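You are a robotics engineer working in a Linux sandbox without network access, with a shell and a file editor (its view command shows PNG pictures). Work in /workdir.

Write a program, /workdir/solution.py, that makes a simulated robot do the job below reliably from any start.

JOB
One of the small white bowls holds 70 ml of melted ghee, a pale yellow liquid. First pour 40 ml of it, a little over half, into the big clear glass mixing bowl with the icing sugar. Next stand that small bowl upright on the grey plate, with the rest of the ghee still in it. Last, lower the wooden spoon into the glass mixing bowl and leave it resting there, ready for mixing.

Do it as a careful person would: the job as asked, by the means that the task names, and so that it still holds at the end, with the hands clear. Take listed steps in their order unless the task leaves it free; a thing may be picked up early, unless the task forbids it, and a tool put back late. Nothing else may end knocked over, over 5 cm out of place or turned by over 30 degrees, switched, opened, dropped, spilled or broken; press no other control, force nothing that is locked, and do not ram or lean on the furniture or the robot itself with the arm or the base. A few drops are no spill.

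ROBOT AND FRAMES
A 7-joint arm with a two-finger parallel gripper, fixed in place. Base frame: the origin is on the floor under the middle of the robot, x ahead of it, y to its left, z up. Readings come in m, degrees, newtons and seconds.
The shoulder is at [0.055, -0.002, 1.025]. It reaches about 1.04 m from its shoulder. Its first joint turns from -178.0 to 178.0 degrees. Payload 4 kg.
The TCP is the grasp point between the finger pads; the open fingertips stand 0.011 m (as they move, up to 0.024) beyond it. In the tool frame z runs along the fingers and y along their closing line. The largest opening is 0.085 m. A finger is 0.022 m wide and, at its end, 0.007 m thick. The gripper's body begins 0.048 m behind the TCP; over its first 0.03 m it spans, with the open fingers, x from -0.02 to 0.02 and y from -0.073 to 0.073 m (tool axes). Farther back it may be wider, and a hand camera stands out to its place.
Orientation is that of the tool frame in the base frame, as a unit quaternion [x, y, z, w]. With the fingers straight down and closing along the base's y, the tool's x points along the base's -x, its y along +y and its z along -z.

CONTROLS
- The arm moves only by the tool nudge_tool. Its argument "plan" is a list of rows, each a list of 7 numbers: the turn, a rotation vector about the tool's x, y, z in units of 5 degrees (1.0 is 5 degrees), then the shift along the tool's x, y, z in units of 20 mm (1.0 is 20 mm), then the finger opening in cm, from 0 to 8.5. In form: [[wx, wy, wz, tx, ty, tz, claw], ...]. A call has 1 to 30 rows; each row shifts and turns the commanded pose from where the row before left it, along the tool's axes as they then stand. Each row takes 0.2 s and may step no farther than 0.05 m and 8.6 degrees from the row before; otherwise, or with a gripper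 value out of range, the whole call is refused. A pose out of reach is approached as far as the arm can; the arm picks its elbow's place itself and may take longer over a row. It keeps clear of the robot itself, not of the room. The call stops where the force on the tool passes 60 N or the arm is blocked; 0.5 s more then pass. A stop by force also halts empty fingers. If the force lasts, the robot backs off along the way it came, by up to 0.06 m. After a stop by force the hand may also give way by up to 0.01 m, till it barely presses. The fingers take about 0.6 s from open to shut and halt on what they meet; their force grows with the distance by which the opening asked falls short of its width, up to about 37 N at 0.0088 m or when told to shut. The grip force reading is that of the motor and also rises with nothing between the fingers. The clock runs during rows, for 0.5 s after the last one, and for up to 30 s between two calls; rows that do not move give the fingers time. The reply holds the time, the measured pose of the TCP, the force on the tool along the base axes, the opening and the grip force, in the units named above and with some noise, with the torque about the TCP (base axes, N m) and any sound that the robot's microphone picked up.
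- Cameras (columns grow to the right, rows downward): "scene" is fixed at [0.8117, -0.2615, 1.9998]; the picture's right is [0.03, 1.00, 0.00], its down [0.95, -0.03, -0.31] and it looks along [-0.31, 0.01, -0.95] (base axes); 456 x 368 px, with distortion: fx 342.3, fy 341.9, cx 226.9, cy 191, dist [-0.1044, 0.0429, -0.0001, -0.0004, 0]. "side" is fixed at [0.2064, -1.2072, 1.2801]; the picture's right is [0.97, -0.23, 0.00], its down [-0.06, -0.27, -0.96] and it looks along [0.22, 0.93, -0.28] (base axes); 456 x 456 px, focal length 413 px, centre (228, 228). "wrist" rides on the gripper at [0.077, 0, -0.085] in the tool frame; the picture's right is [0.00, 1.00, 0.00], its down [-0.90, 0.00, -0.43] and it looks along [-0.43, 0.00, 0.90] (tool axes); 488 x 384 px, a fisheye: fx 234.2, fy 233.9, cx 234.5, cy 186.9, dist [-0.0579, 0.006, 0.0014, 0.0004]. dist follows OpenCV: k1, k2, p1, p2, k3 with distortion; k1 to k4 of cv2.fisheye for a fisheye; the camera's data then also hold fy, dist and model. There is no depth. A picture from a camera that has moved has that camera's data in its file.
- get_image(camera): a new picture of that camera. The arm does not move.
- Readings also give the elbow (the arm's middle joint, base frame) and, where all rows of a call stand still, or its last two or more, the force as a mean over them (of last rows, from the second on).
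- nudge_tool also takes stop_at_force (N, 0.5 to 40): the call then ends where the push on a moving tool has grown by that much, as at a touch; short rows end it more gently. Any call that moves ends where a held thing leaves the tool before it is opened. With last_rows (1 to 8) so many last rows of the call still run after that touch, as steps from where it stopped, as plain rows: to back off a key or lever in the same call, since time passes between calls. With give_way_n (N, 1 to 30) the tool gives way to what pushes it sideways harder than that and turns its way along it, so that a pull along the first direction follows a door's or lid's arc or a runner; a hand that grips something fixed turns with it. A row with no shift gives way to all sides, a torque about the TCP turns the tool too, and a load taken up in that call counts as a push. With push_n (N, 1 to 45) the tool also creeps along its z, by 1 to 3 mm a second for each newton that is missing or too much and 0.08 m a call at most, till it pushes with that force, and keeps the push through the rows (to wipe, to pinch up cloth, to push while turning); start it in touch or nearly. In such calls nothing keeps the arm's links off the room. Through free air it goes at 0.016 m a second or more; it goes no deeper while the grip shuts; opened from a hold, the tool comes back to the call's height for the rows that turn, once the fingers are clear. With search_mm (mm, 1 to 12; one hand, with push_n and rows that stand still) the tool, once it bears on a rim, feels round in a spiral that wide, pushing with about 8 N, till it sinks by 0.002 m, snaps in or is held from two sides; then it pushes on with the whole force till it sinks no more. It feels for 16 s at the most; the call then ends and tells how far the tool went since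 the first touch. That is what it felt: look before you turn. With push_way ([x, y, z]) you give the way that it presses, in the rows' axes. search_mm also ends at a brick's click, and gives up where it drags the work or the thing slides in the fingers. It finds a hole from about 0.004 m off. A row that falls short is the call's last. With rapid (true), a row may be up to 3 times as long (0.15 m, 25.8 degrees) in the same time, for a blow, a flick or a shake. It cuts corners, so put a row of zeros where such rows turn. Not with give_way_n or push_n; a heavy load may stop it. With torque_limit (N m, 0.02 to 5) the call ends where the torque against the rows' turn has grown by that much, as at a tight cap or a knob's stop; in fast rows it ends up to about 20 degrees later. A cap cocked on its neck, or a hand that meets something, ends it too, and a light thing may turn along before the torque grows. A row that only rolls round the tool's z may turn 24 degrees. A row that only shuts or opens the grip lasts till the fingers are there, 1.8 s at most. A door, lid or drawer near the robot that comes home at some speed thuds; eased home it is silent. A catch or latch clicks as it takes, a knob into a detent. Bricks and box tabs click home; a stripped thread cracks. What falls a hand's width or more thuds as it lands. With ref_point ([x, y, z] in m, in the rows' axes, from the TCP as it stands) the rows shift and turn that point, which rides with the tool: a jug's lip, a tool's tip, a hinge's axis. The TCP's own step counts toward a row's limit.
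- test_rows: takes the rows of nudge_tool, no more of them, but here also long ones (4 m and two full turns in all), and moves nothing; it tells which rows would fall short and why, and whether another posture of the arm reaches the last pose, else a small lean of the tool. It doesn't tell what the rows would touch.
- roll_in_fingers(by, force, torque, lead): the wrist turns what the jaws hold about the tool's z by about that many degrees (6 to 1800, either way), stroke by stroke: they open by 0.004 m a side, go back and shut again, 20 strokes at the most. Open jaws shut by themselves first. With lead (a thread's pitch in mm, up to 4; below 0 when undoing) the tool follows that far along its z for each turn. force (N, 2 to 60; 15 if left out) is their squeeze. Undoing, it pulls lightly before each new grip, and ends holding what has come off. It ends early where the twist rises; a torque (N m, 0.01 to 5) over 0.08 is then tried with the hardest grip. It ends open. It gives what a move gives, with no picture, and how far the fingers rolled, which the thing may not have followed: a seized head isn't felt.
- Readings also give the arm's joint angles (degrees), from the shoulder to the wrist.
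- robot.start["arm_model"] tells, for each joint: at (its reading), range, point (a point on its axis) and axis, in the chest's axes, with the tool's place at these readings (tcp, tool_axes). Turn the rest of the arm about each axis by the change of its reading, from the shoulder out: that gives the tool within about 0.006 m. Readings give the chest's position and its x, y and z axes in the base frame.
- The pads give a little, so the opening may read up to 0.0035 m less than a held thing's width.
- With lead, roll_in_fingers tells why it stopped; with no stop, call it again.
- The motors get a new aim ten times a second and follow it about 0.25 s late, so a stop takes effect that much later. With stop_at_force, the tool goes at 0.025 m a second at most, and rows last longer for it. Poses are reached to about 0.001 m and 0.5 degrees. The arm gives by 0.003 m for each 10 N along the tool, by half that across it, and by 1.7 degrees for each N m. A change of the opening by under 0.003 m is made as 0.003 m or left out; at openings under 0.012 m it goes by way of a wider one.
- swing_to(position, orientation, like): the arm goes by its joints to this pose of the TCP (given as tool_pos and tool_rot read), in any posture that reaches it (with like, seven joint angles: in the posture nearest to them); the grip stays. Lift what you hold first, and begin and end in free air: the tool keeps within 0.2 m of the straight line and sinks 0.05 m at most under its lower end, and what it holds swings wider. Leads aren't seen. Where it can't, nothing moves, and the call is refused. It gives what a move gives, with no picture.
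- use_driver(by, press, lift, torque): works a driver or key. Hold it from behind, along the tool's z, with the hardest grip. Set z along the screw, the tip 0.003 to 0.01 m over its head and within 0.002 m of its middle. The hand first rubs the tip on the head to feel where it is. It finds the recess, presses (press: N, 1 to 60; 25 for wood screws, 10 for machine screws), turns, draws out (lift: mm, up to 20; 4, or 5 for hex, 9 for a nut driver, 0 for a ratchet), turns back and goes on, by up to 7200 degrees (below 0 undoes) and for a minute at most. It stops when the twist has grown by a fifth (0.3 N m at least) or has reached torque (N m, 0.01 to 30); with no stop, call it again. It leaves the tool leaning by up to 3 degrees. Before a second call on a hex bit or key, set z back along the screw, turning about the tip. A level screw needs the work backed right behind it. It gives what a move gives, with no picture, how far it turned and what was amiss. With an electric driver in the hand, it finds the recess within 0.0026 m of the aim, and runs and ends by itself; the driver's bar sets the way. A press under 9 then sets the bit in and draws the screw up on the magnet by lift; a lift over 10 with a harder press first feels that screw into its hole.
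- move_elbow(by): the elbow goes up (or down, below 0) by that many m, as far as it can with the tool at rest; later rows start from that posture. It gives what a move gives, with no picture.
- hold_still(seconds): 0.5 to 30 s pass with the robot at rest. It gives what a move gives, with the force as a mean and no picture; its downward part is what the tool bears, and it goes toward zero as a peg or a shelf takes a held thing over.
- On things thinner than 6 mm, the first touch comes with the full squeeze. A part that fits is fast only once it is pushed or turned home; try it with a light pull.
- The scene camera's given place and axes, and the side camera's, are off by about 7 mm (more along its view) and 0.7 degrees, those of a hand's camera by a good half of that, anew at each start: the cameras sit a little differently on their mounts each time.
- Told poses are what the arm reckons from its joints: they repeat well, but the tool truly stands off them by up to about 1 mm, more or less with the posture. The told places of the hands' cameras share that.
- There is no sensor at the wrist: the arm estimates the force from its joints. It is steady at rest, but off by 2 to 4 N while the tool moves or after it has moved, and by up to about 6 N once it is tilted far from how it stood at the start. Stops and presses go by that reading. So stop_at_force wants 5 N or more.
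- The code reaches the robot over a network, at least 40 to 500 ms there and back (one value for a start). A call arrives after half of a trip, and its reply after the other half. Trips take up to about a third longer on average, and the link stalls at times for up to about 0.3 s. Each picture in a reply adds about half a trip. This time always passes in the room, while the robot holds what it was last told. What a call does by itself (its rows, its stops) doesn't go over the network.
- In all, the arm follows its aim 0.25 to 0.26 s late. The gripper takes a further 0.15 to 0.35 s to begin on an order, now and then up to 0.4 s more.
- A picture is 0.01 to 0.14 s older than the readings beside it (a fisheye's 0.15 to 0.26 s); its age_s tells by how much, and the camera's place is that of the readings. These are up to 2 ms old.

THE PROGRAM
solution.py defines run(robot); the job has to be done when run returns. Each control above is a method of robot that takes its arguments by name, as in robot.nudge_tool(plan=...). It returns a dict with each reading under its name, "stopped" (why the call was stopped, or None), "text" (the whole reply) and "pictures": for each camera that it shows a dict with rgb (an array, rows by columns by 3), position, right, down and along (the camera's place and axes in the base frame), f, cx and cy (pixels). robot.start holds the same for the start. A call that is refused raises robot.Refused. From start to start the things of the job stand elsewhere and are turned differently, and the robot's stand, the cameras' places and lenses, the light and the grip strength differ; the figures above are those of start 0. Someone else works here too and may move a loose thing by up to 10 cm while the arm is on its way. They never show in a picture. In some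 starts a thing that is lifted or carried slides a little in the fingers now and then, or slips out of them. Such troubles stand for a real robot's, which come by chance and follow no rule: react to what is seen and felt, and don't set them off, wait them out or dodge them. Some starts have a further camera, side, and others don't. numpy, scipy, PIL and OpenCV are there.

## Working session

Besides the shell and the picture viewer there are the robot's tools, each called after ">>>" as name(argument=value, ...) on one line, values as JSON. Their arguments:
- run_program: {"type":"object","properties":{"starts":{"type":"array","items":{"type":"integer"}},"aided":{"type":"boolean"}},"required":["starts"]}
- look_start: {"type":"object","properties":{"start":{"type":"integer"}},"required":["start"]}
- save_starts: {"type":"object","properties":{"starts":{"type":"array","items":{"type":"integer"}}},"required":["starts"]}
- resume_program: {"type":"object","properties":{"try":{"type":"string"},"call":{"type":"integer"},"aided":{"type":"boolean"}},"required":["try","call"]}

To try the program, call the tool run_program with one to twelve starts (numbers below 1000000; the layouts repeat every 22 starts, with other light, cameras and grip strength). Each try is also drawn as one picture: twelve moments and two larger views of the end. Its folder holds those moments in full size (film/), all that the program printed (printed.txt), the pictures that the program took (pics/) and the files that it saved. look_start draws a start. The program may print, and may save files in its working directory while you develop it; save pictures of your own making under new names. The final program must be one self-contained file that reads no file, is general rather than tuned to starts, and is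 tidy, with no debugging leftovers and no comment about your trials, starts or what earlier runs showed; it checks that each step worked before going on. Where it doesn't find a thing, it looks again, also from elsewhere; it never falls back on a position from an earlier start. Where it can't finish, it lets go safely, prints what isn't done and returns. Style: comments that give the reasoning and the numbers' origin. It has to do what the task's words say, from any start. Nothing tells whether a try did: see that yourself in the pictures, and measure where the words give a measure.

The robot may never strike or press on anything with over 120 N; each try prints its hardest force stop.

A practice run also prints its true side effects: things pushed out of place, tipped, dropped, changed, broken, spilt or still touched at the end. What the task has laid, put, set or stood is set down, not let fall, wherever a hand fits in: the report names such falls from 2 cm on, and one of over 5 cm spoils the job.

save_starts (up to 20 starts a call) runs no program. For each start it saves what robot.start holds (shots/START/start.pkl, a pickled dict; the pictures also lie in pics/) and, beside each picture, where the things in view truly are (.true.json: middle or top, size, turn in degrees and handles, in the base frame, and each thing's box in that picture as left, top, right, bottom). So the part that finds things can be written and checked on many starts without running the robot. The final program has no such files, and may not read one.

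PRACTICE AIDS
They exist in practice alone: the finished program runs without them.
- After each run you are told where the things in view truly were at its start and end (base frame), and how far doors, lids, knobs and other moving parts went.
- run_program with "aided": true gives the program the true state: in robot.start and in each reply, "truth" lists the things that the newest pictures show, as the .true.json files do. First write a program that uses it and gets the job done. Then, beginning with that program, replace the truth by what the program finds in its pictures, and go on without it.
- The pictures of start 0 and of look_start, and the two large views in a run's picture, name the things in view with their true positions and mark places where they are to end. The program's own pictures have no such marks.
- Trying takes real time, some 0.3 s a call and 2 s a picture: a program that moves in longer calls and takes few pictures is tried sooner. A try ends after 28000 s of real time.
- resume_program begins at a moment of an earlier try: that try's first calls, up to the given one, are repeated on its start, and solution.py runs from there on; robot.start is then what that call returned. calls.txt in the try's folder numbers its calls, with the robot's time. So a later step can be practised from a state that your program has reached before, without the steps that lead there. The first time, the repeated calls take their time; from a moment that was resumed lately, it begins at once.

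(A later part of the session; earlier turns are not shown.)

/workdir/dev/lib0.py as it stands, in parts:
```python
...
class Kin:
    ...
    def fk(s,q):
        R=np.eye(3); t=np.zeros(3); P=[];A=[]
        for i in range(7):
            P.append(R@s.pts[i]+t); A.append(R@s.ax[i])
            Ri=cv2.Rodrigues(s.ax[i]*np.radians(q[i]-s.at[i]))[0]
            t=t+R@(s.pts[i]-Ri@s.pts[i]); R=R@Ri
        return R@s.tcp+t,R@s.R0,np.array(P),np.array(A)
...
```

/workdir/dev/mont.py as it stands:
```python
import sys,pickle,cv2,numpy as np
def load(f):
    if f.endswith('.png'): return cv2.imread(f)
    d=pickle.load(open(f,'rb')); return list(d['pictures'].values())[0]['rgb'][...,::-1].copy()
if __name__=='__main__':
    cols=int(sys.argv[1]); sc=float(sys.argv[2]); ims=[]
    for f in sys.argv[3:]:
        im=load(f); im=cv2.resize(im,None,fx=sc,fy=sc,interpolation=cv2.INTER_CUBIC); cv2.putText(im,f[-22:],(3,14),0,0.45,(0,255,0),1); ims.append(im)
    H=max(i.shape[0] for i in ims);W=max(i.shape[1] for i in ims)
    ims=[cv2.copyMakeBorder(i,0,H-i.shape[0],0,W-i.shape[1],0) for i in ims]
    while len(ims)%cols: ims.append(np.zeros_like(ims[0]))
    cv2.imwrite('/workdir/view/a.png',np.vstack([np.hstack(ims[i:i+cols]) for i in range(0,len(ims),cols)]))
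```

View /workdir/view/a.png

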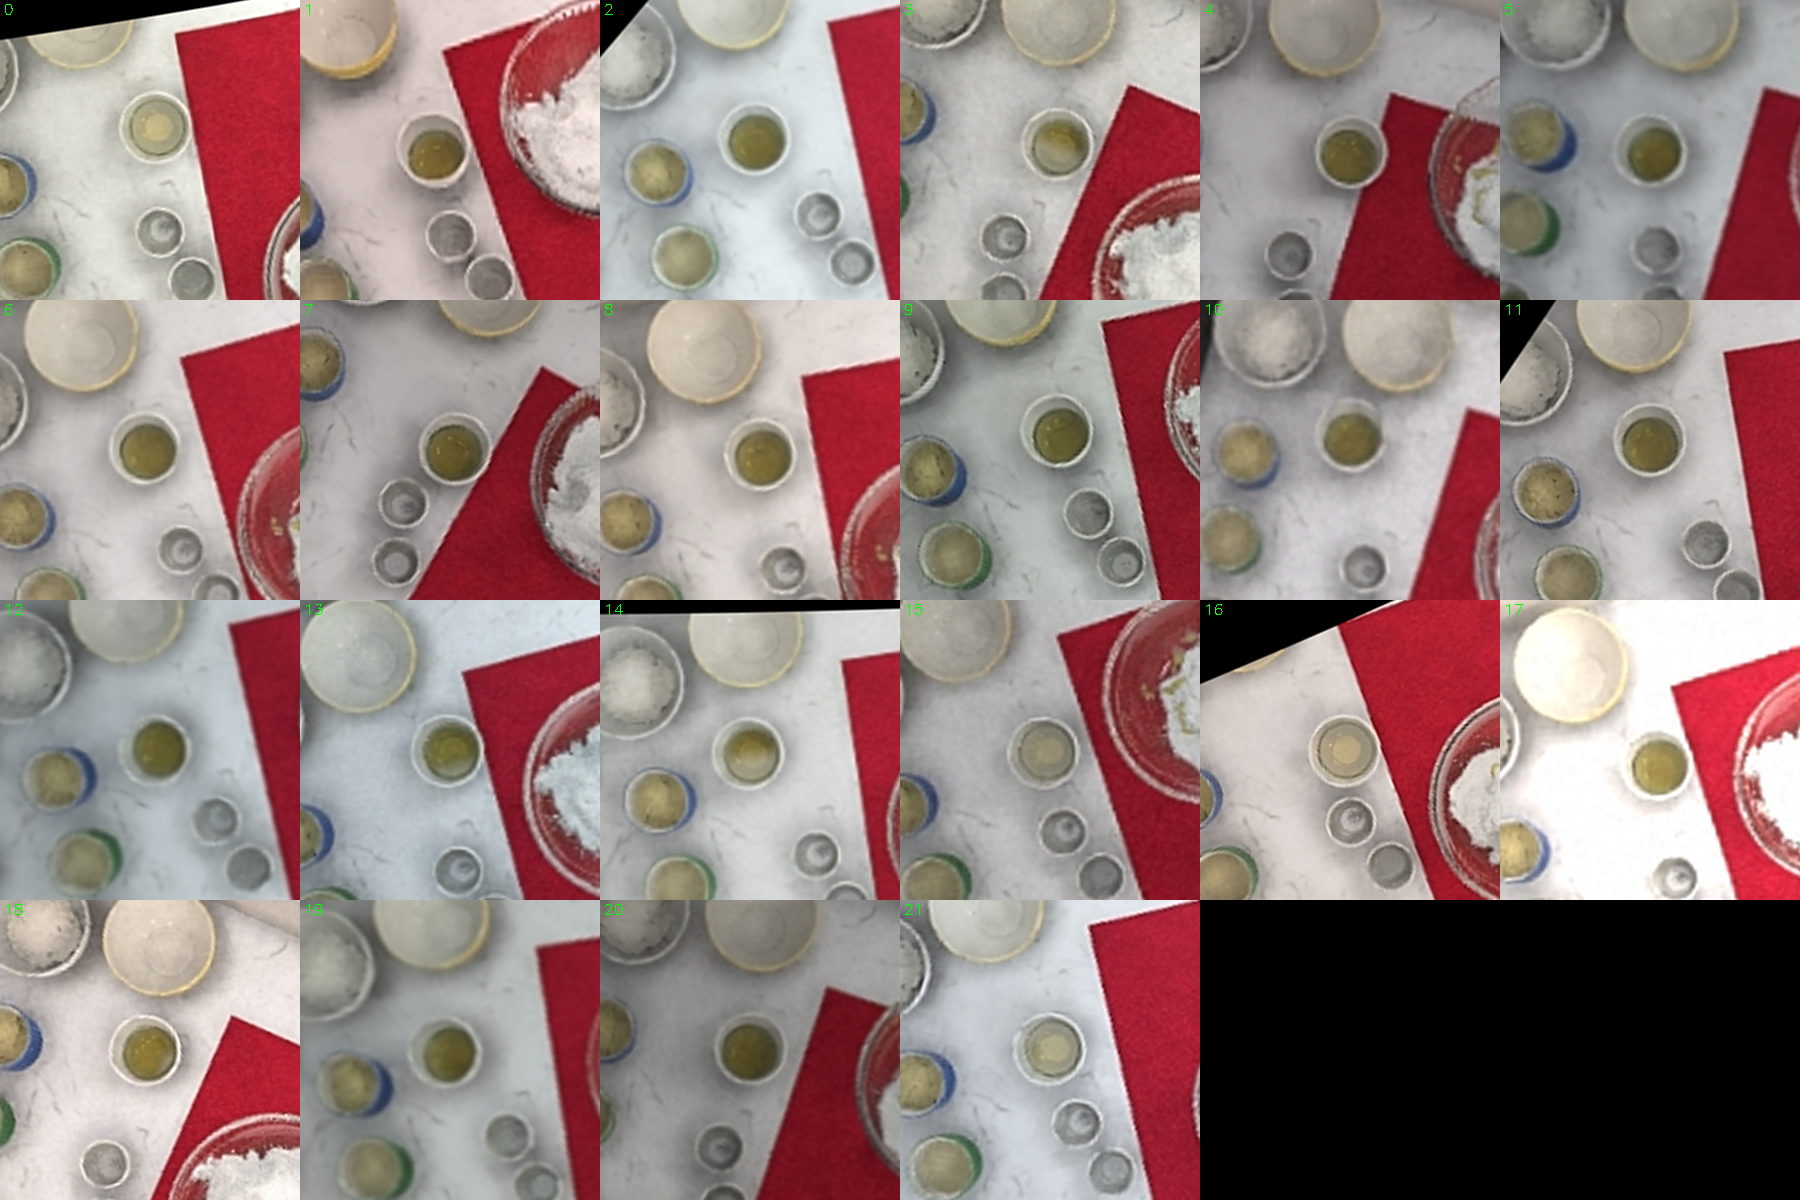

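```bash
cd /workdir; python3 - <<'EOF'
import sys; sys.path.insert(0,'dev')
from lib0 import *
np.set_printoptions(suppress=True,linewidth=200,precision=4)
for s in (0,21,8):
    k=Kin(pickle.load(open(f'shots/{s}/start.pkl','rb')))
    p,R,P,A=k.fk(np.zeros(7)); print(p,'\n',R,'\n',np.c_[P,A])
EOF
cat runs/006_start0/printed.txt | cut -c1-260 | head -50
```

```text
[0.0602 0.0013 2.0695] 
 [[-1.     -0.0002  0.    ]
 [ 0.0002 -1.      0.    ]
 [ 0.      0.      1.    ]] 
 [[ 0.0601 -0.0001  0.8964  0.      0.      1.    ]
 [ 0.0601 -0.0055  1.0248  0.0003  1.      0.    ]
 [ 0.0601 -0.0119  1.2352 -0.     -0.     -1.    ]
 [ 0.0601 -0.0055  1.4456  0.0003  1.     -0.    ]
 [ 0.0601  0.0009  1.6541 -0.0001  0.0001 -1.    ]
 [ 0.0602  0.0011  1.76    0.0003  1.     -0.    ]
 [ 0.0602  0.0013  1.9274 -0.     -0.     -1.    ]]
[0.06   0.0016 2.0693] 
 [[-1.     -0.0002  0.0001]
 [ 0.0002 -1.      0.0001]
 [ 0.0001  0.0001  1.    ]] 
 [[ 0.06    0.0001  0.8962  0.      0.      1.    ]
 [ 0.06   -0.0053  1.0246  0.      1.      0.    ]
 [ 0.0599 -0.0117  1.235   0.0001 -0.     -1.    ]
 [ 0.0599 -0.0052  1.4454  0.0001  1.     -0.    ]
 [ 0.0599  0.0012  1.6538 -0.     -0.0001 -1.    ]
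 [ 0.0599  0.0014  1.7598  0.0002  1.     -0.0001]
 [ 0.0599  0.0016  1.9273 -0.0001 -0.0001 -1.    ]]
[0.06   0.0014 2.0693] 
 [[-1.     -0.0001  0.0001]
 [ 0.0001 -1.     -0.    ]
 [ 0.0001 -0.      1.    ]] 
 [[ 0.06    0.0001  0.8963  0.      0.      1.    ]
 [ 0.06   -0.0053  1.0247 -0.      1.      0.    ]
 [ 0.0599 -0.0117  1.2351  0.0001 -0.0001 -1.    ]
 [ 0.06   -0.0052  1.4455 -0.      1.      0.    ]
 [ 0.0601  0.0011  1.6539 -0.      0.     -1.    ]
 [ 0.06    0.0012  1.7598  0.0001  1.      0.0001]
 [ 0.06    0.0014  1.9273 -0.0001  0.     -1.    ]]
swing [-65.   5.   0.  98.   8.  48. -15.] 0.0 [-60.9   4.5   3.8  98.    7.5  48.2 -15. ] [ 0.  -0.2  0.2] 5.0 None
go [ 0.245 -0.457  0.948] err mm [ 0.5  1.3 -0.2] deg 0.49 q [-62.5  15.2   2.7 118.   14.6  17.9 -23.6] F [0.5, -0.2, -0.8] t 6.8 []
{'name': 'wooden spoon', 'centre': [0.257, -0.504, 0.868], 'size': [0.299, 0.048, 0.016], 'yaw': -76.0, 'tilt': 0, 'foot_top_z': [0.86, 0.876], 'handles': [[0.243, -0.446, 0.866]]}
go [ 0.245 -0.457  0.908] err mm [-0.1 -0.9  0. ] deg 0.42 q [-57.9  20.    8.1 121.   17.5  10.3 -27.8] F [0.4, -0.9, -1.0] t 7.8 []
go [ 0.245 -0.457  0.888] err mm [0.1 0.3 0.2] deg 0.45 q [-56.9  22.4   9.9 123.2  18.1   5.  -28.3] F [0.8, -0.4, -0.7] t 9.2 []
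grip 0.0121 36.6
go [ 0.245 -0.457  1.138] err mm [-0.6 -1.2 -0.5] deg 0.48 q [-64.    4.1   0.8  93.    6.8  53.7 -14.2] F [0.6, -0.6, -0.8] t 13.6 []
{'name': 'wooden spoon', 'centre': [0.257, -0.505, 1.117], 'size': [0.299, 0.048, 0.016], 'yaw': -76.0, 'tilt': 2, 'foot_top_z': [1.107, 1.127], 'handles': [[0.243, -0.448, 1.116]]}
swing [-37.  29.   0.  47.  -0. 101.   0.] 0.0 [-37.1  29.4  -0.2  46.8   0.  101.3   0.4] [-0.2 -0.1  0.4] 16.9 None
{'name': 'wooden spoon', 'centre': [0.507, -0.335, 1.116], 'size': [0.299, 0.048, 0.016], 'yaw': -36.0, 'tilt': 28, 'foot_top_z': [1.038, 1.194], 'handles': [[0.465, -0.303, 1.143]]}
go [ 0.481 -0.314  1.067] err mm [ 0.3  0.6 -0.2] deg 0.11 q [-37.   28.   -0.2  65.8   0.   83.7   0.3] F [0.2, -0.3, 0.8] t 18.3 []
go [ 0.481 -0.314  1.052] err mm [ 0.  -0.2 -0.1] deg 0.05 q [-37.1  28.3  -0.2  68.    0.   81.3   0.4] F [0.3, -0.8, 0.8] t 19.5 []
0.045 {'name': 'wooden spoon', 'centre': [0.506, -0.334, 1.008], 'size': [0.299, 0.048, 0.016], 'yaw': -36.0, 'tilt': 32, 'foot_top_z': [0.922, 1.094], 'handles': [[0.465, -0.303, 1.038]]} [ 0.507 -0.334  1.011]
go [ 0.481 -0.314  1.037] err mm [-0.1 -0.5 -0.1] deg 0.05 q [-37.1  28.6  -0.2  70.2   0.   78.7   0.4] F [-0.3, 0.0, 0.8] t 20.9 []
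0.03 {'name': 'wooden spoon', 'centre': [0.506, -0.334, 0.994], 'size': [0.299, 0.048, 0.016], 'yaw': -36.0, 'tilt': 32, 'foot_top_z': [0.908, 1.08], 'handles': [[0.465, -0.303, 1.024]]} [ 0.507 -0.334  0.996]
go [ 0.481 -0.314  1.022] err mm [-0.4  0.5 -0.4] deg 0.05 q [-37.   28.9  -0.1  72.6   0.   76.1   0.4] F [-0.1, -0.2, 0.9] t 22.3 []
0.015 {'name': 'wooden spoon', 'centre': [0.506, -0.333, 0.978], 'size': [0.299, 0.048, 0.016], 'yaw': -36.0, 'tilt': 32, 'foot_top_z': [0.892, 1.064], 'handles': [[0.465, -0.302, 1.008]]} [ 0.507 -0.334  0.981]
go [ 0.481 -0.314  1.007] err mm [ 0.1 -0.1  1.3] deg 0.22 q [-37.   29.3  -0.1  74.4  -0.1  73.7   0.4] F [0.0, -0.6, 3.4] t 23.6 []
0.0 {'name': 'wooden spoon', 'centre': [0.507, -0.334, 0.965], 'size': [0.299, 0.048, 0.016], 'yaw': -36.0, 'tilt': 32, 'foot_top_z': [0.879, 1.051], 'handles': [[0.466, -0.303, 0.995]]} [ 0.507 -0.334  0.966]
STOP stopped in row 2: the force on the tool changed by as much as was asked; the commanded pose now lies on the row's line, as far along as the tool got
go [ 0.481 -0.314  0.997] err mm [ 1.3 -1.1  4.9] deg 0.15 q [-37.1  29.8  -0.1  74.8  -0.2  72.9   0.6] F [1.1, -1.8, 4.6] t 25.3 []
-0.01 {'name': 'wooden spoon', 'centre': [0.508, -0.335, 0.959], 'size': [0.299, 0.048, 0.016], 'yaw': -36.0, 'tilt': 31, 'foot_top_z': [0.875, 1.043], 'handles': [[0.466, -0.304, 0.988]]} [ 0.507 -0.334  0.956]
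grip 0.0296 0.0
{'name': 'wooden spoon', 'centre': [0.546, -0.36, 0.942], 'size': [0.299, 0.048, 0.016], 'yaw': -38.0, 'tilt': 29, 'foot_top_z': [0.861, 1.023], 'handles': [[0.504, -0.328, 0.969]]}
go [ 0.48  -0.314  1.052] err mm [-0.9  0.8 -2.8] deg 0.11 q [-37.   28.1   0.2  68.6  -0.3  80.9   0.6] F [1.1, -0.7, 0.3] t 29.5 []
go [ 0.479 -0.314  1.149] err mm [ 0.2 -0.2  0.2] deg 0.11 q [-36.7  28.9   0.9  49.1  -0.7  99.7   0.8] F [-0.2, -0.5, 0.2] t 30.7 []
{'name': 'wooden spoon', 'centre': [0.546, -0.36, 0.942], 'size': [0.299, 0.048, 0.016], 'yaw': -38.0, 'tilt': 29, 'foot_top_z': [0.861, 1.023], 'handles': [[0.504, -0.328, 0.969]]}
```

```bash
cd /workdir; F=$(ls shots/{8,20,12,15,17,3,30,34,42,37,39}/pics/000_side.png 2>/dev/null | head -6); python3 dev/mont.py 4 1.0 $F shots/8/pics/000_scene.png shots/20/pics/000_scene.png
```

```text
(no output)
```

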